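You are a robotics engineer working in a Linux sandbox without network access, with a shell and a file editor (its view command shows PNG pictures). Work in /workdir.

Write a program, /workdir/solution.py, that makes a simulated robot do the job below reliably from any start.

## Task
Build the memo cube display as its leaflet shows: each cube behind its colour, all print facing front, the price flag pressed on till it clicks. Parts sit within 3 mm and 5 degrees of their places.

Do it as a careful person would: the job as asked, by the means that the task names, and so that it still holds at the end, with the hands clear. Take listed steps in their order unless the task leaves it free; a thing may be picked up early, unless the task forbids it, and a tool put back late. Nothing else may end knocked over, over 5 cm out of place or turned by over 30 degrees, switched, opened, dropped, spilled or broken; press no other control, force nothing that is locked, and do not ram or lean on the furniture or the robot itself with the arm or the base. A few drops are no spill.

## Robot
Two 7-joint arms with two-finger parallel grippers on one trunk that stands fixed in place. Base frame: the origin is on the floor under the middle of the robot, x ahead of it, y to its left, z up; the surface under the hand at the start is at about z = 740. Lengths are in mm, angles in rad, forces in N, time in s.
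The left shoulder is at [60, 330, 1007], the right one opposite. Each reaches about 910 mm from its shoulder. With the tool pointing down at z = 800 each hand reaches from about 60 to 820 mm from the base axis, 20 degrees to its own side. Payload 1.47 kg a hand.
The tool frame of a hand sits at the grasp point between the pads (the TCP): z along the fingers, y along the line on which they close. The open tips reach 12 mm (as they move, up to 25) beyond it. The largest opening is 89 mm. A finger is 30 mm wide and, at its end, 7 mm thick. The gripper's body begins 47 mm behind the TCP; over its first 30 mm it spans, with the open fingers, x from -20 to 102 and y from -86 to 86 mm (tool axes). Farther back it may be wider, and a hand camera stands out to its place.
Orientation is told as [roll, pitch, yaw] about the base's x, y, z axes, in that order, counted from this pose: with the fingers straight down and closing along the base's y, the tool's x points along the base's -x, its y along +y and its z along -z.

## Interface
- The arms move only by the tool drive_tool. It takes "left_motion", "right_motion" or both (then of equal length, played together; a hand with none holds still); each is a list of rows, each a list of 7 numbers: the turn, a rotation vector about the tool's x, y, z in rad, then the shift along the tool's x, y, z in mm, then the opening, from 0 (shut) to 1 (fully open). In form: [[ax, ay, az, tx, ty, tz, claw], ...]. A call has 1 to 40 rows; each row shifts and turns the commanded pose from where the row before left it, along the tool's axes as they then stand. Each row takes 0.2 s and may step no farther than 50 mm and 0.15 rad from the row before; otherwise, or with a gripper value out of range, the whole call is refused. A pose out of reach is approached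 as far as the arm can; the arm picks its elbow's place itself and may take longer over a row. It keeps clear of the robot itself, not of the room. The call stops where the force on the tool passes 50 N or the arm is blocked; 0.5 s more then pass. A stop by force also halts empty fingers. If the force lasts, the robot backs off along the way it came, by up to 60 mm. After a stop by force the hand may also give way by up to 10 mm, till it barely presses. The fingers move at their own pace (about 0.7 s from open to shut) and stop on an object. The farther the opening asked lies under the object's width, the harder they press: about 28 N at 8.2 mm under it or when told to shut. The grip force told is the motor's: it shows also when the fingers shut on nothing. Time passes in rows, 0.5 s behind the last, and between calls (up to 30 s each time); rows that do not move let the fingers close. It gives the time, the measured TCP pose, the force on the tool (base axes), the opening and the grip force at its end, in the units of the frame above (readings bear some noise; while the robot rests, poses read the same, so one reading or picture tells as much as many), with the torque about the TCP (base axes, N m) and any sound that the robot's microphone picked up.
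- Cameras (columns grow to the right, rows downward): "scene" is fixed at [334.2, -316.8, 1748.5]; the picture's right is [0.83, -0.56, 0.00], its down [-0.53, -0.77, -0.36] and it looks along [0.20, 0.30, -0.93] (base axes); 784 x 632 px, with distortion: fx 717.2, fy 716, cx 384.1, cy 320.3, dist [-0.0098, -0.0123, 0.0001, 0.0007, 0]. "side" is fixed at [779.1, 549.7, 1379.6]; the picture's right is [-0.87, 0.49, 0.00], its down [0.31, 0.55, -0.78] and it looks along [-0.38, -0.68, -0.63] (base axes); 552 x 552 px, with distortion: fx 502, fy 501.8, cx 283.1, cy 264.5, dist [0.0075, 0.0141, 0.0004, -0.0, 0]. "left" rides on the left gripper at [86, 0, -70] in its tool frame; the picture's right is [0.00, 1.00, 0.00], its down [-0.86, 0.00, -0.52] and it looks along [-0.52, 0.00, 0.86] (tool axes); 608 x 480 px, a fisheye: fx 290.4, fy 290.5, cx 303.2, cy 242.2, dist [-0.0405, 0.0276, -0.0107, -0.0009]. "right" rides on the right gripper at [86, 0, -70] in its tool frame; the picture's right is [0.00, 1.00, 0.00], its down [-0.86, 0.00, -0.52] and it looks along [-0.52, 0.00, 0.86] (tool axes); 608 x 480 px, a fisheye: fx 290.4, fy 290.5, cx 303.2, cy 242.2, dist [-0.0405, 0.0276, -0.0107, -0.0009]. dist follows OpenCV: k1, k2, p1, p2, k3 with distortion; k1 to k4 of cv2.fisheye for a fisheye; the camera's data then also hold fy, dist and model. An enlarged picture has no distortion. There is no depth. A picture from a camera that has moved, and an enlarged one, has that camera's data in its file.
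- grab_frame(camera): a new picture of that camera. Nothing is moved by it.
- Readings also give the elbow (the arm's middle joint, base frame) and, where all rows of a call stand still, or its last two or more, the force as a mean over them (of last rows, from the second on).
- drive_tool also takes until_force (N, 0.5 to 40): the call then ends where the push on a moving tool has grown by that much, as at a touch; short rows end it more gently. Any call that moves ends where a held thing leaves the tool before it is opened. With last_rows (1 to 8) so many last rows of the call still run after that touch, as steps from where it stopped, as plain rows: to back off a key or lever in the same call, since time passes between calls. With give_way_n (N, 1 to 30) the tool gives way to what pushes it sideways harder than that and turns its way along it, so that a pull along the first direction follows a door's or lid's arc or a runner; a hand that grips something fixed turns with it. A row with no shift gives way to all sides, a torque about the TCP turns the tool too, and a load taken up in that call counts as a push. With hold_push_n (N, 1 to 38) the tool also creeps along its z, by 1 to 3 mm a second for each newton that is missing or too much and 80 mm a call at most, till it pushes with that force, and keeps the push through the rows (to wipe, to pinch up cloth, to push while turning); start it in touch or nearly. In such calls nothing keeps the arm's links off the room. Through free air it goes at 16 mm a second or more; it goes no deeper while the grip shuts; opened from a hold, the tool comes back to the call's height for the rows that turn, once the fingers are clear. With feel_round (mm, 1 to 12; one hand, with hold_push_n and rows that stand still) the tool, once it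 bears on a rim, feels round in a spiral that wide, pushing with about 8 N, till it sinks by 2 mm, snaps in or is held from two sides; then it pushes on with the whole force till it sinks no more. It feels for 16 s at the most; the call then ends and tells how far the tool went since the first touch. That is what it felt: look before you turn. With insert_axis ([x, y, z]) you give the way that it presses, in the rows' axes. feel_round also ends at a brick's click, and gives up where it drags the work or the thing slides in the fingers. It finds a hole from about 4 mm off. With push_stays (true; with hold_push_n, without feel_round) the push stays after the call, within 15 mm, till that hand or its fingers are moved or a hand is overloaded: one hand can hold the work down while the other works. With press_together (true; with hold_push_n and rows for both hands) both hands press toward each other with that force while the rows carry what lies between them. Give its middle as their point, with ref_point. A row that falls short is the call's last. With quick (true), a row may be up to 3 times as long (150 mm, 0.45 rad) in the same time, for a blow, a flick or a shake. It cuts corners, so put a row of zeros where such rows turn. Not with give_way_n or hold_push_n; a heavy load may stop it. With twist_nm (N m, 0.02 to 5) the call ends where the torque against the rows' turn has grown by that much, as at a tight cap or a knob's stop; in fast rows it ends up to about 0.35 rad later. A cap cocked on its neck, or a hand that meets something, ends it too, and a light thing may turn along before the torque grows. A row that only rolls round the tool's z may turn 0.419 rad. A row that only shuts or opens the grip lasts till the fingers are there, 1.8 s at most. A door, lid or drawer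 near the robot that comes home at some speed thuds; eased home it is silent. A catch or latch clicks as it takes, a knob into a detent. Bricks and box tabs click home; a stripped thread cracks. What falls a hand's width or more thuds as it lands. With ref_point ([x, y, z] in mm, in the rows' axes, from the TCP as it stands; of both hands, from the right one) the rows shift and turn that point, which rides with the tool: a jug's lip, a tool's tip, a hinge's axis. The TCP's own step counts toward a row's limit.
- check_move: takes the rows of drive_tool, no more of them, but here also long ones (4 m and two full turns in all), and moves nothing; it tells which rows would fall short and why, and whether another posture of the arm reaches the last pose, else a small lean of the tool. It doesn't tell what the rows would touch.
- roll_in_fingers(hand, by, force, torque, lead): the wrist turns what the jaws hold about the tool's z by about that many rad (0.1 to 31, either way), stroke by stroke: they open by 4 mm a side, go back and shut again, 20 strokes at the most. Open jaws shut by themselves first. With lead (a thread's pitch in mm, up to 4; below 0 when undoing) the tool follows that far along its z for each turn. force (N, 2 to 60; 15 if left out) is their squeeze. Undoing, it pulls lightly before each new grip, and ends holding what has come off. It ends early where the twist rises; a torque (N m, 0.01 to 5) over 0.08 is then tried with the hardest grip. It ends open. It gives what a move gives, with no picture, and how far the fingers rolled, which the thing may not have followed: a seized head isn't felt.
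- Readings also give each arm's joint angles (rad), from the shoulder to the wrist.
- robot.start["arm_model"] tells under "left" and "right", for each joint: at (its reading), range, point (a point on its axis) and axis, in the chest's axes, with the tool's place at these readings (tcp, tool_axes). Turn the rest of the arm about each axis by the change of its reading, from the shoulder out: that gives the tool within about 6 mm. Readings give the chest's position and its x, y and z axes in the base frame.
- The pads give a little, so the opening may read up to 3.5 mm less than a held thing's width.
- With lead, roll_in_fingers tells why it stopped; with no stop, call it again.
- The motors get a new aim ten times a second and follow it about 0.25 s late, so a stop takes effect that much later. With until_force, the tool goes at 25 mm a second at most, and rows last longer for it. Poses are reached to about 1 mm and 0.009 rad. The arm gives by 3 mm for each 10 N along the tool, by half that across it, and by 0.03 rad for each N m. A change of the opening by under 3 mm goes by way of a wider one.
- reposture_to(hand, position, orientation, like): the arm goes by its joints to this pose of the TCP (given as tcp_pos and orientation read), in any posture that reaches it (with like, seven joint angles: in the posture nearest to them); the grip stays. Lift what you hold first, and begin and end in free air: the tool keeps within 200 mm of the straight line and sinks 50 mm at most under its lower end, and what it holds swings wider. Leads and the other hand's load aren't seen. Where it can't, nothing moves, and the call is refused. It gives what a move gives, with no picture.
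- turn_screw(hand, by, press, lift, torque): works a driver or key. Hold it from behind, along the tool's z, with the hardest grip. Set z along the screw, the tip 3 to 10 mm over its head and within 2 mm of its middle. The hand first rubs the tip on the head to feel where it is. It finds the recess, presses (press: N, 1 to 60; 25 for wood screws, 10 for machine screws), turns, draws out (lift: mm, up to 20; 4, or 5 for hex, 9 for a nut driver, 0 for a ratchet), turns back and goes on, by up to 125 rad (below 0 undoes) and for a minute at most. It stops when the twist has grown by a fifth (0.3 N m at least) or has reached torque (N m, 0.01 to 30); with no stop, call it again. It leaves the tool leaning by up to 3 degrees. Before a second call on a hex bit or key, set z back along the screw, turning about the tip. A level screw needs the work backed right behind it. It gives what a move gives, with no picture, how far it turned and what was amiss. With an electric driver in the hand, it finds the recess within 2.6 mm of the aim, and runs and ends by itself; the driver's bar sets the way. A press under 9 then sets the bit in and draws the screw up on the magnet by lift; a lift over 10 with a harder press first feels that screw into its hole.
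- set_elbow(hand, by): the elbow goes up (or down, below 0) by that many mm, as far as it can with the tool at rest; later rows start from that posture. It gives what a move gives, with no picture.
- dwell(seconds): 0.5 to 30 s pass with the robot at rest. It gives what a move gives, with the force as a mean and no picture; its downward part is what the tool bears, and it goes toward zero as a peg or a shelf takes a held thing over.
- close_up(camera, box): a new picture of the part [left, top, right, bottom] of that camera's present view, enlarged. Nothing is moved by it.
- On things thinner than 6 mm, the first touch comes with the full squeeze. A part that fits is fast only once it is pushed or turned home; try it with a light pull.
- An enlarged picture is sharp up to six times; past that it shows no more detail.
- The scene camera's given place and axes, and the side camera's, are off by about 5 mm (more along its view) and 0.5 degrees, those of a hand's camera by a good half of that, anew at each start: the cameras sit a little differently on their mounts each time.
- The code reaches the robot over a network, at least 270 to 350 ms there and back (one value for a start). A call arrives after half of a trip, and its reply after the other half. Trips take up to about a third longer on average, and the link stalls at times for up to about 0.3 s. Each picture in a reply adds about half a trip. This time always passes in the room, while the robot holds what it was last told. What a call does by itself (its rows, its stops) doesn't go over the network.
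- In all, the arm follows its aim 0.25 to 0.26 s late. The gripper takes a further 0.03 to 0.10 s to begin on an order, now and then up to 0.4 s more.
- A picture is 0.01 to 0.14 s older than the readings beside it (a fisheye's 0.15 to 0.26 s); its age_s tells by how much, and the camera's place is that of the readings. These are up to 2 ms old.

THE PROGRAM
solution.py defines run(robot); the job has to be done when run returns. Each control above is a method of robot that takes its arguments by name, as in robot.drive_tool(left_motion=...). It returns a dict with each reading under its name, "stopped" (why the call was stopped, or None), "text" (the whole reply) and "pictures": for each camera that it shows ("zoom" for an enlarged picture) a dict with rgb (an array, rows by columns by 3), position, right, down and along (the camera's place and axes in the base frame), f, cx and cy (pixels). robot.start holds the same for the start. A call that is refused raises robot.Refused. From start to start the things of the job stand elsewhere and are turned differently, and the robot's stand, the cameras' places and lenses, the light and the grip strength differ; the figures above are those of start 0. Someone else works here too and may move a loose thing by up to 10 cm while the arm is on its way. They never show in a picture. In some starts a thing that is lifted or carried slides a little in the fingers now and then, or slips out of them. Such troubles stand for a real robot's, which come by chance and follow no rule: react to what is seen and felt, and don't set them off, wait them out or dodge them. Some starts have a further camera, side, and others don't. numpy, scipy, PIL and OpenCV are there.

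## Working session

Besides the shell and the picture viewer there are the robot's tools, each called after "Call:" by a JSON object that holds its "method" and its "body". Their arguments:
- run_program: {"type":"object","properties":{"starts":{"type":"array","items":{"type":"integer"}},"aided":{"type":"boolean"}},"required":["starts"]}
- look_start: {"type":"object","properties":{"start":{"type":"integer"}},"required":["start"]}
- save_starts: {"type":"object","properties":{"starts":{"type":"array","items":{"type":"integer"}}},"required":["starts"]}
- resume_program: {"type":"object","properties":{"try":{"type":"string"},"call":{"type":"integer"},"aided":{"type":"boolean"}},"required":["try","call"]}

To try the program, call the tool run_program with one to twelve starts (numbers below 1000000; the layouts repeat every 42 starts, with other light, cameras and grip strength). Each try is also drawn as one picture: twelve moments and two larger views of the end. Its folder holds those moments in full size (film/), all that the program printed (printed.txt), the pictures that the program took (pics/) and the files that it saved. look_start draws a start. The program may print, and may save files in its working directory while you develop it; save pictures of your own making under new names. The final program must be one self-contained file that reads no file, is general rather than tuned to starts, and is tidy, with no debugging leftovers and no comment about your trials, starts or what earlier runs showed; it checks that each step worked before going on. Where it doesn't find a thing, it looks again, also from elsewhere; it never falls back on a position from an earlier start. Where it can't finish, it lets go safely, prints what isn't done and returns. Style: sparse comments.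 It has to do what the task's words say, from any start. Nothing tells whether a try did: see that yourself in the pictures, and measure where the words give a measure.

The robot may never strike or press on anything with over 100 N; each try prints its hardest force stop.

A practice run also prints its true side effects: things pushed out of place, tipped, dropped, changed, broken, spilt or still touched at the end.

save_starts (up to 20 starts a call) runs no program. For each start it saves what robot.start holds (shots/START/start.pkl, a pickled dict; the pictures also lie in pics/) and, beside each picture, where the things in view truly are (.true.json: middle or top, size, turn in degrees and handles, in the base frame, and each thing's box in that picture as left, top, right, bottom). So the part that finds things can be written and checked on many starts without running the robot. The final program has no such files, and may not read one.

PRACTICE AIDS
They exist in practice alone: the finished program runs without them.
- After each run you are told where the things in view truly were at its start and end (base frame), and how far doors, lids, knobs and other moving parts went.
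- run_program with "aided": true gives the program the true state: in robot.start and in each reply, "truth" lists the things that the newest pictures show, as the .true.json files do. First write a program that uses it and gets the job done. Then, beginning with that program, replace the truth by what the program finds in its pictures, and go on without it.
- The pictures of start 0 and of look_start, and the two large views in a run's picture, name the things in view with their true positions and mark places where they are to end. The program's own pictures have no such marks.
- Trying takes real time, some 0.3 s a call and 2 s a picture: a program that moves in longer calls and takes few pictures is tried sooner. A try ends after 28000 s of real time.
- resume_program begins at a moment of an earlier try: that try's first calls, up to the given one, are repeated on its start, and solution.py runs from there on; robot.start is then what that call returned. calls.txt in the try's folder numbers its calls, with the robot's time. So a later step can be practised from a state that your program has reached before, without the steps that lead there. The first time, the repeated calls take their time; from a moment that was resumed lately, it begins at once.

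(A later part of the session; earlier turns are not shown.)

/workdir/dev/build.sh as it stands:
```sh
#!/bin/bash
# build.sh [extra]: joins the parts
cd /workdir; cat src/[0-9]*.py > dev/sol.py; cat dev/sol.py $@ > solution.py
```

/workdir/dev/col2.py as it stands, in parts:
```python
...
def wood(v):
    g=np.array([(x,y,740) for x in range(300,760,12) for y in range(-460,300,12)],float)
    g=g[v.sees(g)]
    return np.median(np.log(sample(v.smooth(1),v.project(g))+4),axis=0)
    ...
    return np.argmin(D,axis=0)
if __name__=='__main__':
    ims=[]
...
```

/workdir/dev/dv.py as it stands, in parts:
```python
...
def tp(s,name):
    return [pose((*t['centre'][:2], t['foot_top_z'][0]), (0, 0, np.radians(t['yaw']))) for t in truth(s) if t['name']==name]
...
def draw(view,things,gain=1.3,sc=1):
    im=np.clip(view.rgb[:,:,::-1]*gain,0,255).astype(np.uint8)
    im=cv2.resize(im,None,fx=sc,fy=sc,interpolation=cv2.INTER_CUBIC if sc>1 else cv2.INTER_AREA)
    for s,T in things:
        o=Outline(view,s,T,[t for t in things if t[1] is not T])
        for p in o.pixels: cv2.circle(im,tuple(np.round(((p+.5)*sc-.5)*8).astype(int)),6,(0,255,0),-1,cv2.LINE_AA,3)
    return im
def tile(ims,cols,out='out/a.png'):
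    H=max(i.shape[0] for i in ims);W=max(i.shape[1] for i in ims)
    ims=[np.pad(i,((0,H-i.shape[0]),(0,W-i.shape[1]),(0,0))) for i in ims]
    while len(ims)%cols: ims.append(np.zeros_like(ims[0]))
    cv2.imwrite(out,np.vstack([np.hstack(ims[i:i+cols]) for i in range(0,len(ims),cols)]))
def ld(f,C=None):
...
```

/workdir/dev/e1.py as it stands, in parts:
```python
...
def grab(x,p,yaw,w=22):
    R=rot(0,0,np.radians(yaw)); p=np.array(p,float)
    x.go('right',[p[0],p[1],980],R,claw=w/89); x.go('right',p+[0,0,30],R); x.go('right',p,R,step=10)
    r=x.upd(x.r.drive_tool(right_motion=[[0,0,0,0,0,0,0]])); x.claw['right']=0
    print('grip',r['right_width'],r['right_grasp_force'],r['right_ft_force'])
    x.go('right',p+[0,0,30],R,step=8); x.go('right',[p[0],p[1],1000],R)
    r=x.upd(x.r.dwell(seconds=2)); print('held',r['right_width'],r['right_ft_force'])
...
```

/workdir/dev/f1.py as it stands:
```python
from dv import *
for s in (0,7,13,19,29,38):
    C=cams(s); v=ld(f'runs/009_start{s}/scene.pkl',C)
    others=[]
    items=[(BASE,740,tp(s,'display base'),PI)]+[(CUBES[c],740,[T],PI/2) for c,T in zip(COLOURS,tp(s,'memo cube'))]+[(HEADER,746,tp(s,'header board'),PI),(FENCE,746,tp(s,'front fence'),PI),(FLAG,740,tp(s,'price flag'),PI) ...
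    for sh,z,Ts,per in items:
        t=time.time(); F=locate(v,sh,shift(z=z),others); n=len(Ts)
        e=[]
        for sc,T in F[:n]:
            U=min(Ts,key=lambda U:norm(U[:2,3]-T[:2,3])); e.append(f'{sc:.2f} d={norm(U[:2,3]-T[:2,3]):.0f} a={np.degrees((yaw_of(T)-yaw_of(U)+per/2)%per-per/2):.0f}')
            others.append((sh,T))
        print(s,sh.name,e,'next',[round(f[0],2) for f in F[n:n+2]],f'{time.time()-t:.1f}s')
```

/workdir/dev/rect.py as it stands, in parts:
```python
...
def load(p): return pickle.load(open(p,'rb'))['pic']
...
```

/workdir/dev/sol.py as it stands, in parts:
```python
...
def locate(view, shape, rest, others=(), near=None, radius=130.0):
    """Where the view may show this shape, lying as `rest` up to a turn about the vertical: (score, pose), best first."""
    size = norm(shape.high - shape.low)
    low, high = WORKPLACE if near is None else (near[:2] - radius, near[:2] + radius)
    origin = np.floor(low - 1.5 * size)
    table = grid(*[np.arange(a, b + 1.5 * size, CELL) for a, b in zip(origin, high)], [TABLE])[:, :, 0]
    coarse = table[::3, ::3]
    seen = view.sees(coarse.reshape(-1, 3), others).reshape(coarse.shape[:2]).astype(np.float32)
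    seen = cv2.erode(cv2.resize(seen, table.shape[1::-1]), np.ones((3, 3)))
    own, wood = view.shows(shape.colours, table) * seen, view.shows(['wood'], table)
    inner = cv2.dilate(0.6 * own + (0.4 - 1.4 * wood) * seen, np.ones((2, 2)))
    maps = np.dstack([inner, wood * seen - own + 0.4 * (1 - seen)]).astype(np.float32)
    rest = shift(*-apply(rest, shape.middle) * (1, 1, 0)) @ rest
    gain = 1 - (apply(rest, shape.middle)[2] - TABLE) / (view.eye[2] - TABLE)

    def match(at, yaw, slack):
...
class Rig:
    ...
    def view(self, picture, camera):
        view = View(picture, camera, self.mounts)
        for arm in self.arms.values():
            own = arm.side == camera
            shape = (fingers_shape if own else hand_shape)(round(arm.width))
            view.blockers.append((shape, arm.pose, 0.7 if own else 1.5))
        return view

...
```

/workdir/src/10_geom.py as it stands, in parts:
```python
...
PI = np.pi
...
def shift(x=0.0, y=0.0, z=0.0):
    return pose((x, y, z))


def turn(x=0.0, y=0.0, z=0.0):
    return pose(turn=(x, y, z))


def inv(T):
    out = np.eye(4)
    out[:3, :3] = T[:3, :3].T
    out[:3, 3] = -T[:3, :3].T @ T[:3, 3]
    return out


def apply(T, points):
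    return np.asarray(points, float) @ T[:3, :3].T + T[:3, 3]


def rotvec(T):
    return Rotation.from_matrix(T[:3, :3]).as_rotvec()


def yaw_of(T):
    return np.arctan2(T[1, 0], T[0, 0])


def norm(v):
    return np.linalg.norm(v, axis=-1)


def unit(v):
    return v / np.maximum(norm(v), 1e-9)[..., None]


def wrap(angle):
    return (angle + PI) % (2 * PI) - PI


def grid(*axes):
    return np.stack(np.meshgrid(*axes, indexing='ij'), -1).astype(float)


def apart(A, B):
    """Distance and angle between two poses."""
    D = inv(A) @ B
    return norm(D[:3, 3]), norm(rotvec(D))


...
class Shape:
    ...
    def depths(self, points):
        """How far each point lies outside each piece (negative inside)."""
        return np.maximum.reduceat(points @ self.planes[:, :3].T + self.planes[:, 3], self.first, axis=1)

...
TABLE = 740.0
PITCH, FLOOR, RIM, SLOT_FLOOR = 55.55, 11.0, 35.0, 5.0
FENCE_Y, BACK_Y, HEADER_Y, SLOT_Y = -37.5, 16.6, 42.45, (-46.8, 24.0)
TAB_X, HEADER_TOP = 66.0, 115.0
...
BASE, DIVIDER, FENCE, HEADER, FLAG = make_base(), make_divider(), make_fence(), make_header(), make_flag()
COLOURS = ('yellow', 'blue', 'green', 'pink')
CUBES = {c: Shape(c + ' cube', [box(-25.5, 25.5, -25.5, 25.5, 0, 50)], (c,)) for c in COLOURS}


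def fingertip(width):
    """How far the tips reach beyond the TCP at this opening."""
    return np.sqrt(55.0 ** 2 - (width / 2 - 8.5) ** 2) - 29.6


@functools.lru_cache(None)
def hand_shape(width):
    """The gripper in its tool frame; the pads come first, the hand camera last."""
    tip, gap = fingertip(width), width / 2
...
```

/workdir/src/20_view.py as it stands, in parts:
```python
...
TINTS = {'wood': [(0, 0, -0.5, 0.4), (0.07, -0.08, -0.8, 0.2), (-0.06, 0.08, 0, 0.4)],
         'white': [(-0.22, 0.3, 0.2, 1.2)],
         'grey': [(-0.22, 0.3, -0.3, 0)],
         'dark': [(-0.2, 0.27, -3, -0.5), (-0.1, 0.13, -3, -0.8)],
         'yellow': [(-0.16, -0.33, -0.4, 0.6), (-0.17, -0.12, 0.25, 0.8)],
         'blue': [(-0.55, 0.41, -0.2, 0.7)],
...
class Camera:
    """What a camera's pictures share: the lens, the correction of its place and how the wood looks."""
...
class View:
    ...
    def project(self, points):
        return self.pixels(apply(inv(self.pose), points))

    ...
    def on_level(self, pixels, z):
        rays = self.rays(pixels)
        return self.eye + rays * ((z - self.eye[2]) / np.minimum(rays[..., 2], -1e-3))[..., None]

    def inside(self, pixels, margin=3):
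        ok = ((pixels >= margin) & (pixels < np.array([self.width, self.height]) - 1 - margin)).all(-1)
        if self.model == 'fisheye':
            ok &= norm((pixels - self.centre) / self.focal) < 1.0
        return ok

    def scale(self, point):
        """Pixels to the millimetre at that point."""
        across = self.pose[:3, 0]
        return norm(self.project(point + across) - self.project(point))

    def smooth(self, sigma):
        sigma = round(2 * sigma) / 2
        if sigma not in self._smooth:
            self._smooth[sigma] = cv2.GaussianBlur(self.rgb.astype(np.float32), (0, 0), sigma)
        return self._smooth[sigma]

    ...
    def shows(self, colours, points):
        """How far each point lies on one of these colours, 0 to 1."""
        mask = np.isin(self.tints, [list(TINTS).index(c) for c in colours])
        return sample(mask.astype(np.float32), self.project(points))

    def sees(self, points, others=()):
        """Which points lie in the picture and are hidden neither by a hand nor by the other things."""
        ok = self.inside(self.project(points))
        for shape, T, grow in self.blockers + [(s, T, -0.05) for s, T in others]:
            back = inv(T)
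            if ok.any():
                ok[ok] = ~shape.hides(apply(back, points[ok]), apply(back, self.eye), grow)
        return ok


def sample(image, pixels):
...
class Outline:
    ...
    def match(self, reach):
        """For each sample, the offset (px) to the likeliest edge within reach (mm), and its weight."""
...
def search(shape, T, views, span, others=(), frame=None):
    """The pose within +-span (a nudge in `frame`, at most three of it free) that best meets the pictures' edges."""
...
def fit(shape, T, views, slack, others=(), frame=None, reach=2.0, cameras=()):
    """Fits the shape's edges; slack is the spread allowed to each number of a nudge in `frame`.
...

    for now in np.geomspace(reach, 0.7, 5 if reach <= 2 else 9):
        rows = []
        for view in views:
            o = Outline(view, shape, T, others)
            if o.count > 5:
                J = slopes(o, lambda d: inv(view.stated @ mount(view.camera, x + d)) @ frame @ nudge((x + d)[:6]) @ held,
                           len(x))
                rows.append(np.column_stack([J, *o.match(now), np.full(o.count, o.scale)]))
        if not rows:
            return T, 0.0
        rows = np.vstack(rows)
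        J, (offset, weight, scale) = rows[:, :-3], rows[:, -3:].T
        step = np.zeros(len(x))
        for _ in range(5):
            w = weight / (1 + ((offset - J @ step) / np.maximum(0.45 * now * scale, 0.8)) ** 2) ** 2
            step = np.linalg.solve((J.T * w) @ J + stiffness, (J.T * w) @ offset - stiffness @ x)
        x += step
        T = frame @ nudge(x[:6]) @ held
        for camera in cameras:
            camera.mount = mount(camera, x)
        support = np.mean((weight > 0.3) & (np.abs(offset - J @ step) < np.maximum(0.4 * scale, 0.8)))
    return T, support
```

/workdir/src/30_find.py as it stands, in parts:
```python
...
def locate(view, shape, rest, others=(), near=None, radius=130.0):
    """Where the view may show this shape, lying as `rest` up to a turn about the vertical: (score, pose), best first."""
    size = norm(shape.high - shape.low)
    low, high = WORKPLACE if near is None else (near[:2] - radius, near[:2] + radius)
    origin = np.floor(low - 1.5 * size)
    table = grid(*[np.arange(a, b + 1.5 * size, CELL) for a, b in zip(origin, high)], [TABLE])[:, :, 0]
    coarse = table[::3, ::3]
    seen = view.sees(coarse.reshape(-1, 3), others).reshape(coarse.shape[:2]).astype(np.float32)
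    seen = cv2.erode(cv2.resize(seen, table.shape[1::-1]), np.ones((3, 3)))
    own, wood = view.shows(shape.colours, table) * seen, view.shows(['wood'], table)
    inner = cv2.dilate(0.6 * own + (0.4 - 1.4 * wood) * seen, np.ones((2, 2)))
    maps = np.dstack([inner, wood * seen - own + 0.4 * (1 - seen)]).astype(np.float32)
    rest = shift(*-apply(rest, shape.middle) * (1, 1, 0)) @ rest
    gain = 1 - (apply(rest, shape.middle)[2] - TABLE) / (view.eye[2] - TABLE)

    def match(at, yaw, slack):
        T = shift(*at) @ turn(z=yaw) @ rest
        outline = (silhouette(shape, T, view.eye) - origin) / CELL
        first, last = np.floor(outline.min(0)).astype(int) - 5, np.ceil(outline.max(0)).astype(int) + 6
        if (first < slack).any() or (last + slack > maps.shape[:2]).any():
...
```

```bash
cd /workdir && python3 - <<'E'
f=open('src/30_find.py').read()
f=f.replace('''    own, wood = view.shows(shape.colours, table) * seen, view.shows(['wood'], table)
    inner = cv2.dilate(0.6 * own + (0.4 - 1.4 * wood) * seen, np.ones((2, 2)))
''','''    wood = view.shows(['wood'], table)
    beyond = cv2.blur((1 - wood) * view.inside(view.project(table)), (85, 85)) > 0.8
    beyond = cv2.dilate(beyond.astype(np.uint8), np.ones((61, 61))) * (cv2.blur(wood, (25, 25)) < 0.7)
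    own = view.shows(shape.colours, table) * seen * (1 - beyond)
    inner = cv2.dilate(0.6 * own + (0.4 - 1.4 * wood) * seen * (1 - beyond), np.ones((2, 2)))
''')
open('src/30_find.py','w').write(f)
E
dev/build.sh; python3 dev/f1.py | grep -v cube
```

```text
0 base ['0.95 d=3 a=-1'] next [0.71, 0.7] 7.7s
0 header ['0.83 d=7 a=-0'] next [0.74, 0.74] 1.4s
0 fence ['0.81 d=3 a=-0'] next [0.64, 0.59] 3.6s
0 flag ['0.86 d=5 a=4'] next [0.69, 0.65] 0.5s
0 divider ['0.87 d=3 a=0', '0.83 d=5 a=-1', '0.80 d=6 a=2'] next [0.68] 1.0s
7 base ['0.99 d=5 a=0'] next [0.75, 0.7] 6.3s
7 header ['0.73 d=5 a=1'] next [0.62, 0.62] 0.9s
7 fence ['0.95 d=3 a=1'] next [0.72, 0.46] 2.7s
7 flag ['0.96 d=5 a=9'] next [0.76, 0.62] 0.5s
7 divider ['0.91 d=4 a=1', '0.88 d=3 a=1', '0.83 d=3 a=2'] next [0.71, 0.68] 0.8s
13 base ['1.00 d=16 a=-0'] next [0.58, 0.56] 8.0s
13 header ['0.70 d=13 a=0'] next [0.56, 0.44] 1.0s
13 fence ['0.91 d=15 a=0'] next [0.83, 0.78] 2.3s
13 flag ['0.86 d=14 a=-4'] next [0.62, 0.6] 0.6s
13 divider ['0.90 d=183 a=-2', '0.82 d=14 a=-2', '0.75 d=14 a=-2'] next [0.62] 0.8s
19 base ['1.00 d=11 a=0'] next [0.72, 0.71] 9.5s
19 header ['0.94 d=10 a=1'] next [0.81, 0.63] 1.2s
19 fence ['0.67 d=12 a=1'] next [0.61, 0.54] 2.8s
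19 flag ['0.91 d=14 a=1'] next [0.79, 0.63] 0.5s
19 divider ['0.66 d=574 a=-17', '0.64 d=10 a=0', '0.62 d=269 a=-48'] next [0.6, 0.55] 0.8s
29 base ['0.99 d=3 a=1'] next [0.61, 0.59] 7.6s
29 header ['0.83 d=5 a=1'] next [0.61, 0.6] 1.3s
29 fence ['0.68 d=8 a=-1'] next [0.58, 0.57] 2.6s
29 flag ['0.91 d=4 a=-2'] next [0.57, 0.53] 0.4s
29 divider ['0.85 d=8 a=-0', '0.82 d=7 a=-2', '0.79 d=4 a=-2'] next [0.56, 0.52] 0.7s
38 base ['0.88 d=12 a=-1'] next [0.65, 0.62] 7.1s
38 header ['0.82 d=13 a=-0'] next [0.6, 0.58] 1.5s
38 fence ['0.67 d=12 a=-1'] next [0.54, 0.5] 3.7s
38 flag ['0.92 d=13 a=1'] next [0.7, 0.57] 0.5s
38 divider ['0.80 d=12 a=-2', '0.68 d=11 a=-2', '0.65 d=568 a=-5'] next [0.63, 0.62] 1.0s
```

```bash
cd /workdir && python3 - <<'E'
v=open('src/20_view.py').read()
v=v.replace('''    def sees(self, points, others=()):''','''    def sees(self, points, others=(), margin=-0.05):''').replace("[(s, T, -0.05) for s, T in others]","[(s, T, margin) for s, T in others]")
v=v.replace("                rows.append(np.column_stack([J, *o.match(now), np.full(o.count, o.scale)]))",
"                rows.append(np.column_stack([J, *o.match(now), np.full((o.count, 2), (o.scale, min(1, 100 / o.count)))]))")
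v=v.replace("J, (offset, weight, scale) = rows[:, :-3], rows[:, -3:].T","J, (offset, weight, scale, share) = rows[:, :-4], rows[:, -4:].T")
v=v.replace("            w = weight / (1 +","            w = share * weight / (1 +")
open('src/20_view.py','w').write(v)
f=open('src/30_find.py').read()
f=f.replace("view.sees(coarse.reshape(-1, 3), others)","view.sees(coarse.reshape(-1, 3), others, 3.0)")
f+='''

def colours_at(views, shape, T, points, others):
    """The log colours, against the wood, of these points of a posed shape, from the view that shows most of them."""
    world = apply(T, points)
    seen = [view.sees(world, [(shape, T), *others]) for view in views]
    best = int(np.argmax([s.sum() * (1 + 1e-3 * abs(unit(apply(inv(T), v.eye))[1])) for s, v in zip(seen, views)]))
    view = views[best]
    return np.log(sample(view.smooth(1), view.project(world))[seen[best]] + 4) - view.camera.wood


def facing(shape, T, views, others):
    """The pose turned so that the print (or the notch) lies where the shape has it."""
    cube = shape in CUBES.values()
    tries = [T @ turn(z=angle) for angle in np.arange(0, 2 * PI, PI / 2 if cube else PI)]
    scores = []
    for U in tries:
        seen = colours_at(views, shape, U, MARKS[shape], others)
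        if len(seen) < len(MARKS[shape]) / 5:
            scores.append(-9 if cube else 0.2)
        else:
            scores.append(-seen.max(1).mean() if cube else seen.std(0).max())
    dbg('facing', shape.name, np.round(scores, 2))
    return tries[int(np.argmax(scores))]


def patch_colours(T, views, others):
    """The colours on the fence, from left to right; None if they aren't plain to see."""
    misses = []
    for x in BAYS:
        seen = colours_at(views, FENCE, T, grid(np.arange(x - 14, x + 14), [-1.6], [15, 16.5, 18]).reshape(-1, 3), others)
        if len(seen) < 10:
            return None
        red, green, blue = np.median(seen, axis=0)
        misses.append([np.hypot(red - green - TINTS[c][0][0], blue - green - TINTS[c][0][1]) for c in COLOURS])
    order = min(itertools.permutations(range(4)), key=lambda p: np.choose(p, np.transpose(misses)).sum())
    dbg('patches', order, np.round(misses, 2).tolist())
    return [COLOURS[i] for i in order] if np.choose(order, np.transpose(misses)).mean() < 0.3 else None


class FreeSpace:
    """What the pictures prove of the room between the known things."""

    def __init__(self):
        self.maps = []

    def add(self, view, known):
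        spots = view.on_level(grid(range(0, view.height, 2), range(0, view.width, 2))[..., ::-1], TABLE)
        flat = spots.reshape(-1, 3)
        explained = (view.sees(flat) & ~view.sees(flat, known, 4.0)).reshape(spots.shape[:2])
        explained = cv2.resize(explained.astype(np.uint8), (view.width, view.height), interpolation=cv2.INTER_NEAREST)
        free = explained | (view.tints == 0)
        self.maps = self.maps[-11:] + [(view, cv2.distanceTransform(free, cv2.DIST_L2, 3))]

    def room(self, points):
        """The least distance that each point can have from anything unknown."""
        return np.max([sample(away, view.project(points)) * view.inside(view.project(points))
                       * norm(points - view.eye) / view.focal[0] for view, away in self.maps], axis=0)
'''
open('src/30_find.py','w').write(f)
g=open('src/10_geom.py').read()
g=g.replace('''(c,)) for c in COLOURS}
''','''(c,)) for c in COLOURS}
BAYS = (-83.45, -27.8, 27.8, 83.45)

# Where a part shows which way it faces: the notch, the patches, the lettering, the label's bold line.
MARKS = {DIVIDER: grid(np.arange(21, 32, 0.5), [-1.6, 1.6], range(26, 31)),
         FENCE: grid(range(-108, 109, 2), [-1.6], [15, 17, 19]),
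         HEADER: grid(range(-70, 71, 2), [-1.6], range(82, 104, 3)),
         FLAG: grid(np.arange(-15, 15, 0.7), [-1.6], range(34, 47)),
         **{cube: grid(np.arange(-15, 15, 0.4), np.arange(2, 7, 0.5), [50.1]) for cube in CUBES.values()}}
MARKS = {shape: points.reshape(-1, 3) for shape, points in MARKS.items()}
''')
open('src/10_geom.py','w').write(g)
E
cat > src/40_rig.py <<'E'


# ---------------------------------------------------------------- the robot

DOWN = np.diag([-1.0, 1.0, -1.0, 1.0])
OPEN, HIGH = 89.0, 945.0


class Trouble(Exception):
    """A step did not work."""


def tool_at(at, yaw=0.0, lean=0.0):
    """The tool pointing down, its camera looking toward `yaw` and raised by `lean`."""
    return shift(*at) @ turn(z=yaw) @ turn(y=-lean) @ DOWN


def heading(tool):
    return np.arctan2(-tool[0, 1], tool[1, 1])


def raised(T, by):
    return shift(z=by) @ T


def at_least(T, height):
    return raised(T, max(0.0, height - T[2, 3]))


class Rig:
    """The robot's readings, cameras and arms."""

    def __init__(self, robot):
        self.robot, self.readings = robot, dict(robot.start)
        self.cameras = {name: Camera(name, picture) for name, picture in robot.start['pictures'].items()}
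        self.arms = {side: Arm(self, side) for side in ('left', 'right')}

    def call(self, name, **arguments):
        try:
            reply = getattr(self.robot, name)(**arguments)
        except self.robot.Refused as refusal:
            raise Trouble(f'{name} was refused: {refusal}')
        self.readings.update(reply)
        return reply

    def view(self, picture, camera):
        view = View(picture, self.cameras[camera])
        if camera in self.arms:
            view.stated[:3, 3] += self.arms[camera].bias
        for arm in self.arms.values():
            own = arm.side == camera
            shape = (fingers_shape if own else hand_shape)(round(arm.width))
            view.blockers.append((shape, arm.pose, 1.0 if own else 3.0))
        return view

    def look(self, camera):
        return self.view(self.call('grab_frame', camera=camera)['pictures'][camera], camera)

    def zoom(self, camera, points, margin=12.0):
        """An enlarged picture that holds these points, as far as the camera shows them."""
        blank = View(self.cameras[camera].lens, self.cameras[camera])
        size, reach = np.array([blank.width, blank.height]), np.inf
        if camera in self.arms:
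            blank.stated, reach = self.arms[camera].pose @ self.arms[camera].camera, 0.78 * blank.focal[0]
        pixels = np.clip(np.clip(blank.project(points), size / 2 - reach, size / 2 + reach), 0, size)
        half = np.ptp(pixels, axis=0) / 2 + margin * blank.scale(np.mean(points, axis=0))
        half = np.minimum(np.maximum(half, max(half.max() * 0.6, size[0] / 12)), size / 2)
        middle = np.clip((pixels.min(0) + pixels.max(0)) / 2, half, size - half)
        part = [int(v) for v in (*(middle - half), *(middle + half))]
        return self.view(self.call('close_up', camera=camera, box=part)['pictures']['zoom'], camera)


class Arm:
    """One arm; `bias` makes its readings agree with those of the other."""

    def __init__(self, rig, side):
        self.rig, self.side, self.bias = rig, side, np.zeros(3)
        self.sign = 1 if side == 'left' else -1
        self.shoulder = np.array(rig.readings['chest position']) + rig.readings['arm_model'][side]['point'][0]
        self.camera = inv(self.pose) @ View(rig.cameras[side].lens, None).stated
        self.aim, self.opening = self.pose, OPEN
        self.home = tool_at((300, self.sign * 520, 1080), self.sign * 1.2)

    def reading(self, name):
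        return np.array(self.rig.readings[f'{self.side}_{name}'], float)

    @property
    def pose(self):
        T = shift(*self.reading('tcp_pos') + self.bias)
        T[:3, :3] = Rotation.from_euler('xyz', self.reading('orientation')).as_matrix()
        return T @ DOWN

    @property
    def width(self):
        return float(np.clip(self.reading('width'), 0, OPEN))

    def wrist(self, tool):
        return apply(tool, (0, 0, -247)) - self.shoulder

    def spare_reach(self, tool):
        wrist = self.wrist(tool)
        return 645 - np.hypot(norm(wrist[:2]) - 76 * max(-tool[2, 2], 0), wrist[2])

    def within_reach(self, tool):
        """The pose, drawn toward the shoulder as far as it has to be."""
        while self.spare_reach(tool) < 12:
            tool = shift(*unit(self.wrist(tool)[:2]) * -4) @ tool
        return tool

    def last_joint(self, tool):
        """Where the last joint would stand with the tool there, and the tool's turn on the way."""
        now = self.reading('joint angles')[6]
        forearm = self.wrist(self.aim) + self.shoulder - self.reading('elbow')
        bearings = [np.arctan2(v[1], v[0]) for v in (forearm, self.wrist(tool))]
        swing = wrap(bearings[1] - bearings[0])
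        joint = wrap(now + self.sign * (heading(tool) - heading(self.aim) - swing) + 0.1) - 0.1
        return joint, self.sign * (joint - now) + swing

    def drive(self, poses, **options):
        """One call through these poses, a row each; tells why it was stopped, if it was."""
        rows, last = [], self.aim
        for T in poses:
            step, last = inv(last) @ T, T
            rows.append([float(v) for v in (*rotvec(step), *step[:3, 3], np.clip(self.opening / OPEN, 0, 1))])
        stopped = self.rig.call('drive_tool', **{f'{self.side}_motion': rows}, **options)['stopped']
        distance, angle = apart(last, self.pose)
        slack = 4 + 0.3 * norm(self.reading('ft_force'))
        self.aim = self.pose if stopped or distance > slack or angle > 0.05 else last
        return stopped

    @staticmethod
    def path(start, goal, step, spin=None):
        """Even steps from start to goal; spin is the turn about the vertical on the way."""
        if spin is None:
            spin = wrap(heading(goal) - heading(start))
        rest = rotvec(inv(turn(z=spin) @ start) @ goal)
        way = goal[:3, 3] - start[:3, 3]
        count = max(1, int(np.ceil(max(norm(way) / step, (abs(spin) + norm(rest)) / 0.14))))
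        poses = [turn(z=spin * t) @ start @ turn(*(rest * t)) for t in np.arange(1, count + 1) / count]
        for i, T in enumerate(poses):
            T[:3, 3] = start[:3, 3] + way * (i + 1) / count
        return poses

    def follow(self, poses, **options):
        """Drives through the poses; tells whether the tool got to the last."""
        for i in range(0, len(poses), 40):
            if self.drive(poses[i:i + 40], **options):
                return False
        distance, angle = apart(poses[-1], self.pose)
        return distance < 6 and angle < 0.05

    def line(self, goal, step=30.0, **options):
        return self.follow(self.path(self.aim, goal, step), **options)

    def travel(self, goal, height=HIGH):
        """Goes up to that height, over to the goal and down; wide turns are made away from the table's back."""
        for attempt in range(4):
            if self.reading('elbow')[2] < self.shoulder[2] + 110 and self.spare_reach(self.aim) > 120:
                self.raise_elbow()
            joint, spin = self.last_joint(goal)
            if attempt == 2 and abs(joint) > 2.6:
                spin -= self.sign * np.sign(joint) * 2 * PI
            stops = [at_least(T, height) for T in (self.aim, self.aim, goal, goal)]
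            if abs(spin) > 0.6:
                stops[1:3] = [shift(x=min(0, 540 - T[0, 3])) @ T for T in stops[1:3]]
            poses, last = [], self.aim
            for i, T in enumerate([*map(self.within_reach, stops), goal]):
                if max(apart(last, T)) > 0.01 or i == 2:
                    poses += self.path(last, T, 45.0, spin if i == 2 else None)
                    last = T
            if self.follow(poses + [goal]):
                return
            dbg('travel short', self.side, goal[:3, 3].round(), apart(goal, self.pose), round(joint, 2), self.reading('joint angles'), self.rig.readings['stopped'])
        raise Trouble(f'the {self.side} hand did not get to {goal[:3, 3].round()}')

    def park(self):
        if apart(self.pose, self.home)[0] > 20:
            self.travel(self.home, HIGH + 40)

    def raise_elbow(self):
        try:
            self.rig.call('set_elbow', hand=self.side, by=float(self.shoulder[2] + 230 - self.reading('elbow')[2]))
        except Trouble:
            return
        self.aim = self.pose

    def settle(self, goal, points, within=0.3):
        """Corrects the aim till these points (tool frame) stand over their places with the tool at the goal."""
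        for attempt in range(7):
            want, now = apply(goal, points), apply(self.pose, points)
            miss, twist = (want - now).mean(0), rotvec(goal @ inv(self.pose))
            dbg('  settle', miss.round(2), (twist * 1000).round(1), quiet=True)
            if norm((want - now)[:, :2]).max() < within * (1 + attempt / 3) and abs(miss[2]) < 1:
                break
            pivot = shift(*now.mean(0))
            self.line(shift(*miss) @ pivot @ turn(*twist * (attempt < 4)) @ inv(pivot) @ self.aim)

    def grip(self, opening):
        self.opening = opening
        self.drive([self.aim])

    def watching(self, point, yaw, slope, distance):
        """The tool pose whose camera looks at the point, toward `yaw` and down by `slope`."""
        tool = tool_at((0, 0, 0), yaw, np.arctan2(self.camera[2, 2], -self.camera[0, 2]) - slope)
        tool[:3, 3] = point - apply(tool @ self.camera, (0, 0, distance))
        return tool
E
cat > src/50_job.py <<'E'


# ---------------------------------------------------------------- the job

HOLDER_FLOOR = TABLE + 6
STANDING = (10, 10, 1, 0.5, 0.5, 10)
LEANING = (10, 10, 1, 4, 0.5, 10)


def rest_of(shape):
    return shift(z=HOLDER_FLOOR if shape in (DIVIDER, FENCE, HEADER) else TABLE)


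def is_cube(shape):
    return shape in CUBES.values()


def thickness(shape):
    return 51.0 if is_cube(shape) else 3.0


def grips(shape):
    """The ways to hold a part: (cost, the tool's pose in the part's frame)."""
    def hold(x, z, yaw, lean=0.0):
        return tool_at((x, 0, z), yaw, lean) @ shift(z=-fingertip(thickness(shape)))

    if is_cube(shape):
        return [(20 * abs(lean) + (z - 34) / 3, hold(0, z + 8 * abs(lean), yaw, lean))
                for yaw in (0, PI / 2, PI, -PI / 2) for lean in (0, -0.15, 0.15, -0.3, 0.3) for z in (34, 39)]
    if shape is FENCE:
        ends = [(3 + 10 * lean + abs(x - 99) / 4, hold(side * x, 13, yaw, -side * np.cos(yaw) * lean))
                for side in (-1, 1) for yaw in (0, PI) for x in (99, 103) for lean in (0.2, 0.25, 0.3, 0.35, 0.4, 0.5)]
        return ends + [(0, hold(x, 14, yaw)) for x in BAYS[1:3] for yaw in (0, PI)]
    return [(0, hold(0, {DIVIDER: 15, HEADER: 88, FLAG: 20}[shape], yaw)) for yaw in (0, PI)]


class Job:
    def __init__(self, robot):
        self.rig = Rig(robot)
        self.left, self.right = self.rig.arms['left'], self.rig.arms['right']
        self.space = FreeSpace()
        self.base, self.placed, self.loose = None, [], []
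        self.order = None

    # ---- seeing

    def display(self):
        return [(BASE, self.base)] + [(shape, self.base @ seat) for shape, seat in self.placed]

    def known(self, but=None):
        return [thing for thing in self.display() + self.loose if thing[1] is not but]

    def overview(self):
        for arm in (self.left, self.right):
            arm.park()
        return self.rig.look('scene')

    def calibrate(self, arm, scene):
        """Fits the arm's camera to the base as seen from several sides; gives the base in this arm's readings."""
        camera, middle = self.rig.cameras[arm.side], apply(self.base, BASE.middle)
        bearing = np.arctan2(*(middle - arm.shoulder)[1::-1])
        views, T = [], self.base
        for yaw, slope, aside in ((0.7, 0.95, 0), (1.7, 1.4, -90), (1.7, 1.4, 90), (2.9, 1.15, 0), (4.1, 1.05, 0)):
            tool = arm.watching(middle, bearing + arm.sign * yaw, slope, 290) @ shift(y=aside)
            arm.travel(arm.within_reach(at_least(shift(x=min(0, middle[0] + 70 - tool[0, 3])) @ tool, HIGH - 15)), HIGH - 15)
            views.append(self.rig.zoom(arm.side, apply(T, BASE.corners), 25))
            if len(views) == 1:
                tries = [search(BASE, T @ turn(z=yaw), views, (25, 25, 0, 0, 0, 5)) for yaw in (0, PI)]
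                tries = [fit(BASE, U, views, (9, 9, 5, 1, 1, 5), reach=4) for U in tries]
                dbg('base tries', [round(t[1], 2) for t in tries])
                T = max(tries, key=lambda found: found[1])[0]
        for reach in (6, 1.5):
            T, support = fit(BASE, T, views, (20, 20, 5, 1, 1, 10), reach=reach, cameras=[camera])
        dbg('cal', arm.side, T[:3, 3].round(1), np.degrees(rotvec(T)).round(2), round(support, 2), camera.mount[:3, 3].round(1))
        if support < 0.7:
            raise Trouble('the base was not found')
        return T

    def prepare(self):
        scene = self.overview()
        self.base = locate(scene, BASE, rest_of(BASE))[0][1]
        self.base = self.calibrate(self.right, scene)
        self.right.park()
        self.left.bias = self.base[:3, 3] - self.calibrate(self.left, scene)[:3, 3]
        self.left.aim = shift(*self.left.bias) @ self.left.aim
        scene = self.overview()
        close = [self.rig.zoom('scene', apply(self.base, BASE.corners), 40)]
        seen = search(BASE, self.base, close, (28, 28, 0, 0, 0, 2))
        close[0].camera.mount = inv(close[0].stated) @ self.base @ inv(seen) @ close[0].pose
        for reach in (4, 1.5):
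            support = fit(BASE, self.base, close, [0] * 6, reach=reach, cameras=[close[0].camera])[1]
        dbg('scene cal', round(support, 2))
        dump(scene, 'scene')
        self.survey(scene)

    def survey(self, scene):
        self.loose = []
        for shape in (*CUBES.values(), HEADER, FENCE, FLAG, DIVIDER):
            missing = (3 if shape is DIVIDER else 1) - sum(placed is shape for placed, _ in self.placed)
            found = locate(scene, shape, rest_of(shape), self.known())[:missing] if missing else []
            self.loose += [(shape, T) for score, T in found if score > 0.5]
            dbg('survey', shape.name, [(round(s, 2), err(self.rig, shape, T)) for s, T in found], quiet=True)
        self.space.add(scene, self.known())

    def measure(self, shape, T, views, others, span=6.0):
        turning = 100 * span / norm(shape.high - shape.middle)
        T = search(shape, T, views, (span, span, 0, 0, 0, min(turning, 12)), others)
        return fit(shape, T, views, LEANING if shape in (DIVIDER, FENCE, HEADER) else STANDING, others)

    def inspect(self, arm, shape, guess):
        """Looks at a loose part from both sides; gives its pose, facing the right way."""
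        others = [thing for thing in self.known(guess) if not (thing[0] is shape and shape is DIVIDER)]
        tools = [at_least(guess @ hold, HIGH) for cost, hold in grips(shape) if cost == 0]
        tool = min(tools, key=lambda T: self.strain(arm, T))
        if shape is HEADER:
            tool = raised(tool, 60)
        T, views = guess, []
        for aside in (-110, 110):
            arm.travel(arm.within_reach(tool @ shift(y=aside)))
            wide = self.rig.look(arm.side)
            dump(wide, 'wide')
            if not views:
                found = [f for f in locate(wide, shape, rest_of(shape), others, T[:3, 3]) if f[0] > 0.55]
                dbg('near', shape.name, [(round(s, 2), err(self.rig, shape, U)) for s, U in found[:4]])
                if not found:
                    raise Trouble(f'the {shape.name} is not where it was')
                T = max(found, key=lambda f: f[0] - norm(f[1][:2, 3] - guess[:2, 3]) / 200)[1]
            self.space.add(wide, self.known(guess) + [(shape, T)])
            views.append(self.rig.zoom(arm.side, apply(T, shape.corners)))
        T, support = self.measure(shape, T, views, others)
        T, support = fit(shape, facing(shape, T, views, others), views, LEANING, others)
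        dbg('inspect', shape.name, round(support, 2), err(self.rig, shape, T))
        for view in views: dump(view, 'inspect', shape, T)
        if shape is FENCE:
            self.order = patch_colours(T, views, others)
        self.loose = [(s, T if U is guess else U) for s, U in self.loose]
        return T

    def find_base(self, arm, held=()):
        """Measures the base afresh with the arm's camera."""
        others = self.display()[1:] + list(held)
        view = self.rig.zoom(arm.side, apply(self.base, BASE.corners))
        T = search(BASE, self.base, [view], (4, 4, 0, 0, 0, 2), others)
        T, support = fit(BASE, T, [view], (5, 5, 1, 0.3, 0.3, 3), others)
        dbg('base', round(support, 2), delta(self.base, T))
        dump(view, 'base', BASE, T)
        self.base = T

    # ---- choosing a grip

    def strain(self, arm, tool):
        joint = arm.last_joint(tool)[0]
        return 12 * max(0, abs(joint) - 2.75) + max(0, 25 - arm.spare_reach(tool)) / 5

    def crowding(self, tool, width, things):
        """A penalty for how near the hand comes to the other things."""
        points = apply(tool, hand_shape(round(width)).skin[::2])
        points = points[points[:, 2] < 900]
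        away = np.minimum(self.space.room(points) + 2, points[:, 2] - TABLE + 4)
        for shape, T in things:
            away = np.minimum(away, shape.depths(apply(inv(T), points)).min(1))
        return (np.clip(9 - away, 0, 9) ** 3).sum() / 200

    def choose(self, arms, shape, T, seat):
        goal, options = self.base @ seat, []
        things = [thing for thing in self.known(T) if norm(thing[1][:2, 3] - T[:2, 3]) < 350]
        for arm, (cost, hold) in itertools.product(arms, grips(shape)):
            if abs(hold[1, 1]) > 0.9 and min(arm.spare_reach(raised(U @ hold, 30)) for U in (T, goal)) > 3:
                cost += self.strain(arm, T @ hold) + self.strain(arm, goal @ hold)
                options.append((cost + self.crowding(T @ hold, thickness(shape) + 10, things), arm, hold))
        options.sort(key=lambda o: o[0])
        dbg('options', [(round(c, 1), a.side[0], h[:3, 3].round().tolist(), round(heading(h), 1)) for c, a, h in options[:3]])
        if not options:
            raise Trouble(f'no hand can take the {shape.name}')
        return options[0][1:]

    # ---- handling

    def pick(self, arm, shape, T, hold):
        """Grips the part and lifts it; gives its pose in the hand."""
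        was, others = T, self.known(T)
        arm.opening = OPEN
        arm.travel(arm.within_reach(raised(T @ hold, 85)))
        view = self.rig.zoom(arm.side, apply(T, shape.corners))
        T, support = fit(shape, search(shape, T, [view], (3, 3, 0, 0, 0, 2), others), [view], (2, 2, 0.5, 0.5, 0.3, 2), others)
        dbg('hover', round(support, 2), delta(was, T))
        dump(view, 'hover', shape, T)
        tool = level(T) @ hold
        arm.opening = thickness(shape) + 10
        arm.line(raised(tool, 70 if shape is FLAG else 45))
        arm.settle(raised(tool, 60 if shape is FLAG else 35), [(0, 0, 20)], 0.6)
        if not arm.line(shift(z=tool[2, 3] - arm.pose[2, 3]) @ arm.aim, 3.0, until_force=4):
            raise Trouble(f'the hand met something on its way to the {shape.name}')
        arm.grip(max(0.0, thickness(shape) - 12))
        dbg('grip', arm.width, arm.reading('grasp_force'), arm.reading('ft_force'), delta(tool, arm.pose))
        if abs(arm.width - thickness(shape) + 0.5) > (4 if is_cube(shape) else 1.5):
            raise Trouble(f'the {shape.name} is not in the fingers')
        held = inv(arm.pose) @ level(T)
        held[1, 3] = (inv(hold))[1, 3]
        self.loose = [thing for thing in self.loose if thing[1] is not was]
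        arm.line(raised(arm.aim, 25), 5.0)
        return held

    def in_hand(self, arm, shape, held):
        tool = arm.pose
        T = tool @ held
        near = apply(T, shape.corners)
        view = self.rig.zoom(arm.side, near, 6)
        slack = (2, 2, 2, 1.5, 2, 2) if is_cube(shape) else (0.5, 1.5, 0.5, 1, 0.5, 1.5)
        frame = T @ shift(*apply(inv(held), (0, 0, 15)))
        T, support = fit(shape, search(shape, T, [view], (0, 3, 0, 0, 0, 2), frame=frame), [view], slack, frame=frame)
        dbg('in hand', round(support, 2), delta(tool @ held, T), err(self.rig, shape, T))
        dump(view, 'held', shape, T)
        return inv(tool) @ T

    def insert(self, arm, shape, held, seat, entry):
        foot = apply(held, [(x, 0, 0) for x in (shape.low[0], shape.high[0])])

        def height():
            return apply(inv(self.base @ seat), apply(arm.pose, foot))[:, 2].max()

        for x, y in ((0, 0), (0, 0.8), (0, -0.8), (0.8, 0), (-0.8, 0), (0, 1.6), (0, -1.6), (1.6, 0), (-1.6, 0)):
            above = self.base @ seat @ shift(x, y, entry + 2.5) @ inv(held)
            arm.line(above, 10.0)
            arm.settle(above, foot)
            before = arm.reading('ft_force'), arm.reading('ft_torque')
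            arm.line(raised(arm.aim, -8), 0.8, until_force=3)
            dbg('peck', (x, y), round(height(), 1), self.rig.readings['stopped'], (arm.reading('ft_force') - before[0]).round(1), (arm.reading('ft_torque') - before[1]).round(2))
            if height() < entry - 3.5:
                break
        else:
            raise Trouble(f'the {shape.name} does not go in')
        for _ in range(3):
            arm.line(raised(arm.aim, -height() - 4), 1.5, until_force=25 if shape is FLAG else 6)
            dbg('down', round(height(), 1), self.rig.readings['stopped'], arm.reading('ft_force'), arm.reading('ft_torque'), self.rig.readings['text'].partition('sound')[2][:60])
            if height() < 1.5 or shape is FENCE:
                break

    def mount(self, shape, seat, entry):
        arms = (self.left,) if is_cube(shape) else (self.right,)
        (self.right if is_cube(shape) else self.left).park()
        guess = next(T for s, T in self.loose if s is shape)
        dbg('====', shape.name, round(self.rig.readings['time_s']))
        T = self.inspect(arms[0], shape, guess)
        arm, hold = self.choose(arms, shape, T, seat)
        held = self.pick(arm, shape, T, hold)
        arm.travel(self.base @ seat @ shift(z=entry + 25) @ inv(held))
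        held = self.in_hand(arm, shape, held)
        self.find_base(arm, [(shape, arm.pose @ held)])
        self.insert(arm, shape, held, seat, entry)
        arm.grip(thickness(shape) + 8)
        arm.line(raised(arm.aim, 80), 20.0)
        arm.grip(OPEN)
        dump(self.rig.zoom(arm.side, apply(self.base, BASE.corners)), 'after', shape, self.base @ seat)
        dbg('placed', err(self.rig, shape, self.base @ seat))
        self.placed.append((shape, seat))

    def build(self):
        self.prepare()
        for x in (-PITCH, 0, PITCH):
            self.mount(DIVIDER, pose((x, np.mean(SLOT_Y), SLOT_FLOOR), (0, 0, -PI / 2)), RIM - SLOT_FLOOR)
        self.mount(FENCE, shift(0, FENCE_Y, FLOOR), RIM - FLOOR)
        for colour, x in zip(self.order, BAYS):
            self.mount(CUBES[colour], shift(x, (FENCE_Y + 1.5 + BACK_Y) / 2, FLOOR), SLOT_FLOOR + 33 - FLOOR)
        self.mount(HEADER, shift(0, HEADER_Y, SLOT_FLOOR), RIM - SLOT_FLOOR)
        self.mount(FLAG, shift(TAB_X, HEADER_Y, SLOT_FLOOR + HEADER_TOP), 10.0)
        self.overview()


def level(T):
    return pose(T[:3, 3], (0, 0, yaw_of(T)))


def run(robot):
    job = Job(robot)
    try:
        job.build()
    except Trouble as trouble:
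        print('not finished:', trouble)
E
cat > dev/dbg.py <<'E'


# ---- development only
import pickle, time
_n = [0]
_log = []
def dbg(*a, quiet=False):
    line = ' '.join(str(x) for x in a).replace('np.float64', '').replace('np.float32', '')
    if not _log: np.set_printoptions(precision=2, suppress=True, linewidth=200)
    _log.append(line)
    if LIVE:
        with open('log.txt', 'a') as f: f.write(f'[{_calls[0]}] ' + line + '\n')
    elif not quiet: print(line)
LIVE = False
_calls = [0]
def dump(view, name, shape=None, T=None):
    if not LIVE: return
    _n[0] += 1
    pickle.dump({'rgb': view.rgb, 'camera': view.camera.name, 'stated': view.stated, 'focal': view.focal, 'centre': view.centre, 'model': view.model,
                 'dist': view.dist, 'mount': view.camera.mount, 'wood': view.camera.wood, 'shape': shape and shape.name, 'T': T,
                 'blockers': [(s.name, round(2 * abs(s.pieces[0][:, 1]).min()), U, g) for s, U, g in view.blockers]}, open(f'v{_calls[0]:03d}_{_n[0]:03d}_{name}.pkl', 'wb'))
def delta(A, B):
    D = inv(A) @ B
    return f'{D[:3, 3].round(2)} {np.degrees(rotvec(D)).round(2)}'
_NAMES = {'base': 'display base', 'divider': 'divider', 'fence': 'front fence', 'header': 'header board', 'flag': 'price flag'}
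def err(rig, shape, T):
    ts = [t for t in rig.readings.get('truth') or () if t['name'] == _NAMES.get(shape.name, 'memo cube')]
    c = apply(T, shape.middle)
    if not ts: return f'at {c.round().tolist()} {np.degrees(yaw_of(T)):.0f}'
    t = min(ts, key=lambda t: norm(np.array(t['centre']) - c))
    a = np.degrees(wrap(yaw_of(T) - np.radians(t['yaw'] - (90 if shape is DIVIDER else 0))))
    return f"err {(c - t['centre']).round(1).tolist()} {a:.0f} tilt {t['tilt']}"
_call = Rig.call
def _counted(self, name, **k):
    _calls[0] += 1
    return _call(self, name, **k)
Rig.call = _counted
_run = run
def run(robot):
    global LIVE
    LIVE = True
    try:
        _run(robot)
    finally:
        print('calls', _calls[0], 'cpu', round(time.process_time()))
E
cat > dev/build.sh <<'E'
#!/bin/bash
# build.sh [extra]: joins the parts for practice; build.sh final: without the practice lines
cd /workdir; cat src/[0-9]*.py dev/dbg.py > dev/sol.py
if [ "$1" == final ]; then cat src/[0-9]*.py | grep -vE '^\s*(for view in views: )?(dbg|dump)\(' > solution.py; else cat dev/sol.py $@ > solution.py; fi
python3 -m py_compile solution.py; rm -rf __pycache__
E
cat > dev/show.py <<'E'
from dv import *
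SH={s.name:s for s in (BASE,DIVIDER,FENCE,HEADER,FLAG,*CUBES.values())}
def one(f,size=480):
    v=ld(f); d=pickle.load(open(f,'rb')); sc=size/max(v.width,v.height)
    gain=110/np.exp(v.camera.wood.mean())
    im=draw(v,[(SH[d['shape']],d['T'])] if d['shape'] else [],gain,sc)
    cv2.putText(im,f.split('/')[-1][:-4],(4,14),0,0.5,(0,0,255),1); return im
if __name__=='__main__':
    fs=sys.argv[2:]; size=int(sys.argv[1]); tile([one(f,size) for f in fs],min(len(fs),max(2,1950//size)))
E
dev/build.sh; python3 - <<'E'
import sys; sys.path.insert(0,'/workdir/dev')
from dv import *
SH=np.array([60,-330,1007.])
def spare(tool):
    w=apply(tool,(0,0,-247))-SH
    return 645-np.hypot(norm(w[:2])-76*-tool[2,2],w[2])
H=shift(y=45)
for c,h in grips(FENCE)[24:48]:
    print(round(c,1),round(heading(h),1),h[:3,3].round(),HEADER.depths(apply(inv(H)@h,hand_shape(13).points)).min().round(1),end=' | ')
print()
h=grips(FENCE)[26][1]
print([int(spare(raised(tp(s,'display base')[0]@shift(0,FENCE_Y,60)@h,0))) for s in range(42)])
print([int(spare(raised(tp(s,'front fence')[0]@h,30))) for s in range(42)])
print([int(spare(raised(tp(s,'header board')[0]@grips(HEADER)[0][1],30))) for s in range(42)])
print([min(int(spare(raised(T@grips(DIVIDER)[0][1],30))) for T in tp(s,'divider')) for s in range(42)])
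print([int(spare(raised(tp(s,'price flag')[0]@grips(FLAG)[0][1],30))) for s in range(42)])
E
```

```text
5.0 -0.0 [104.   0.  37.] -1.1 | 5.5 -0.0 [105.   0.  37.] -0.7 | 6.0 -0.0 [106.   0.  37.] -0.7 | 6.5 -0.0 [108.   0.  36.] 3.0 | 7.0 -0.0 [109.   0.  36.] 6.0 | 8.0 -0.0 [111.   0.  35.] 9.5 | 6.0 -0.0 [108.   0.  37.] -0.7 | 6.5 -0.0 [109.   0.  37.] -0.5 | 7.0 -0.0 [110.   0.  37.] 3.2 | 7.5 -0.0 [112.   0.  36.] 7.0 | 8.0 -0.0 [113.   0.  36.] 9.4 | 9.0 -0.0 [115.   0.  35.] 12.9 | 5.0 3.1 [104.  -0.  37.] -1.1 | 5.5 3.1 [105.  -0.  37.] -0.7 | 6.0 3.1 [106.  -0.  37.] 1.2 | 6.5 3.1 [108.  -0.  36.] 4.0 | 7.0 3.1 [109.  -0.  36.] 6.0 | 8.0 3.1 [111.  -0.  35.] 9.5 | 6.0 3.1 [108.  -0.  37.] -0.7 | 6.5 3.1 [109.  -0.  37.] 1.4 | 7.0 3.1 [110.  -0.  37.] 5.2 | 7.5 3.1 [112.  -0.  36.] 7.3 | 8.0 3.1 [113.  -0.  36.] 9.4 | 9.0 3.1 [115.  -0.  35.] 12.9 | 
[120, 54, 445, 108, 179, 347, 251, 298, 287, 231, 412, 182, 142, 89, 53, 383, 301, 333, 355, 393, 108, 278, -4, 279, 163, 137, 284, 256, 81, 176, 326, 79, 384, 108, 257, 58, 191, 267, 73, 312, 22, 72]
[360, 393, 285, 371, 273, 294, 363, 337, 393, 288, 255, 372, 399, 215, 189, 315, 388, 265, 377, 360, 412, 305, 335, 230, 232, 218, 255, 389, 178, 334, 364, 159, 377, 231, 399, 373, 348, 237, 337, 371, 136, 355]
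[186, 225, 90, 210, 107, 99, 173, 244, 287, 106, 95, 195, 212, 29, 30, 155, 194, 72, 181, 219, 232, 124, 140, 67, 114, 25, 76, 200, 105, 138, 215, -8, 185, 42, 201, 218, 153, 58, 175, 177, 17, 245]
[125, 66, 93, 92, -9, 54, 77, -2, 6, -14, 53, 115, 7, 62, 33, -14, 53, 86, 89, 87, 4, 33, 55, 31, -6, -28, 2, 67, 14, -26, 4, 32, 15, 32, 7, 105, -72, 46, 85, -8, -21, 34]
[140, 266, 153, 303, 101, 174, 120, 84, 161, 184, 157, 134, 114, 223, 183, 150, 237, 206, 118, 347, 295, 225, 265, 101, 297, 44, 230, 293, 237, 242, 128, 157, 181, 122, 146, 323, 86, 69, 326, 99, 121, 203]
```

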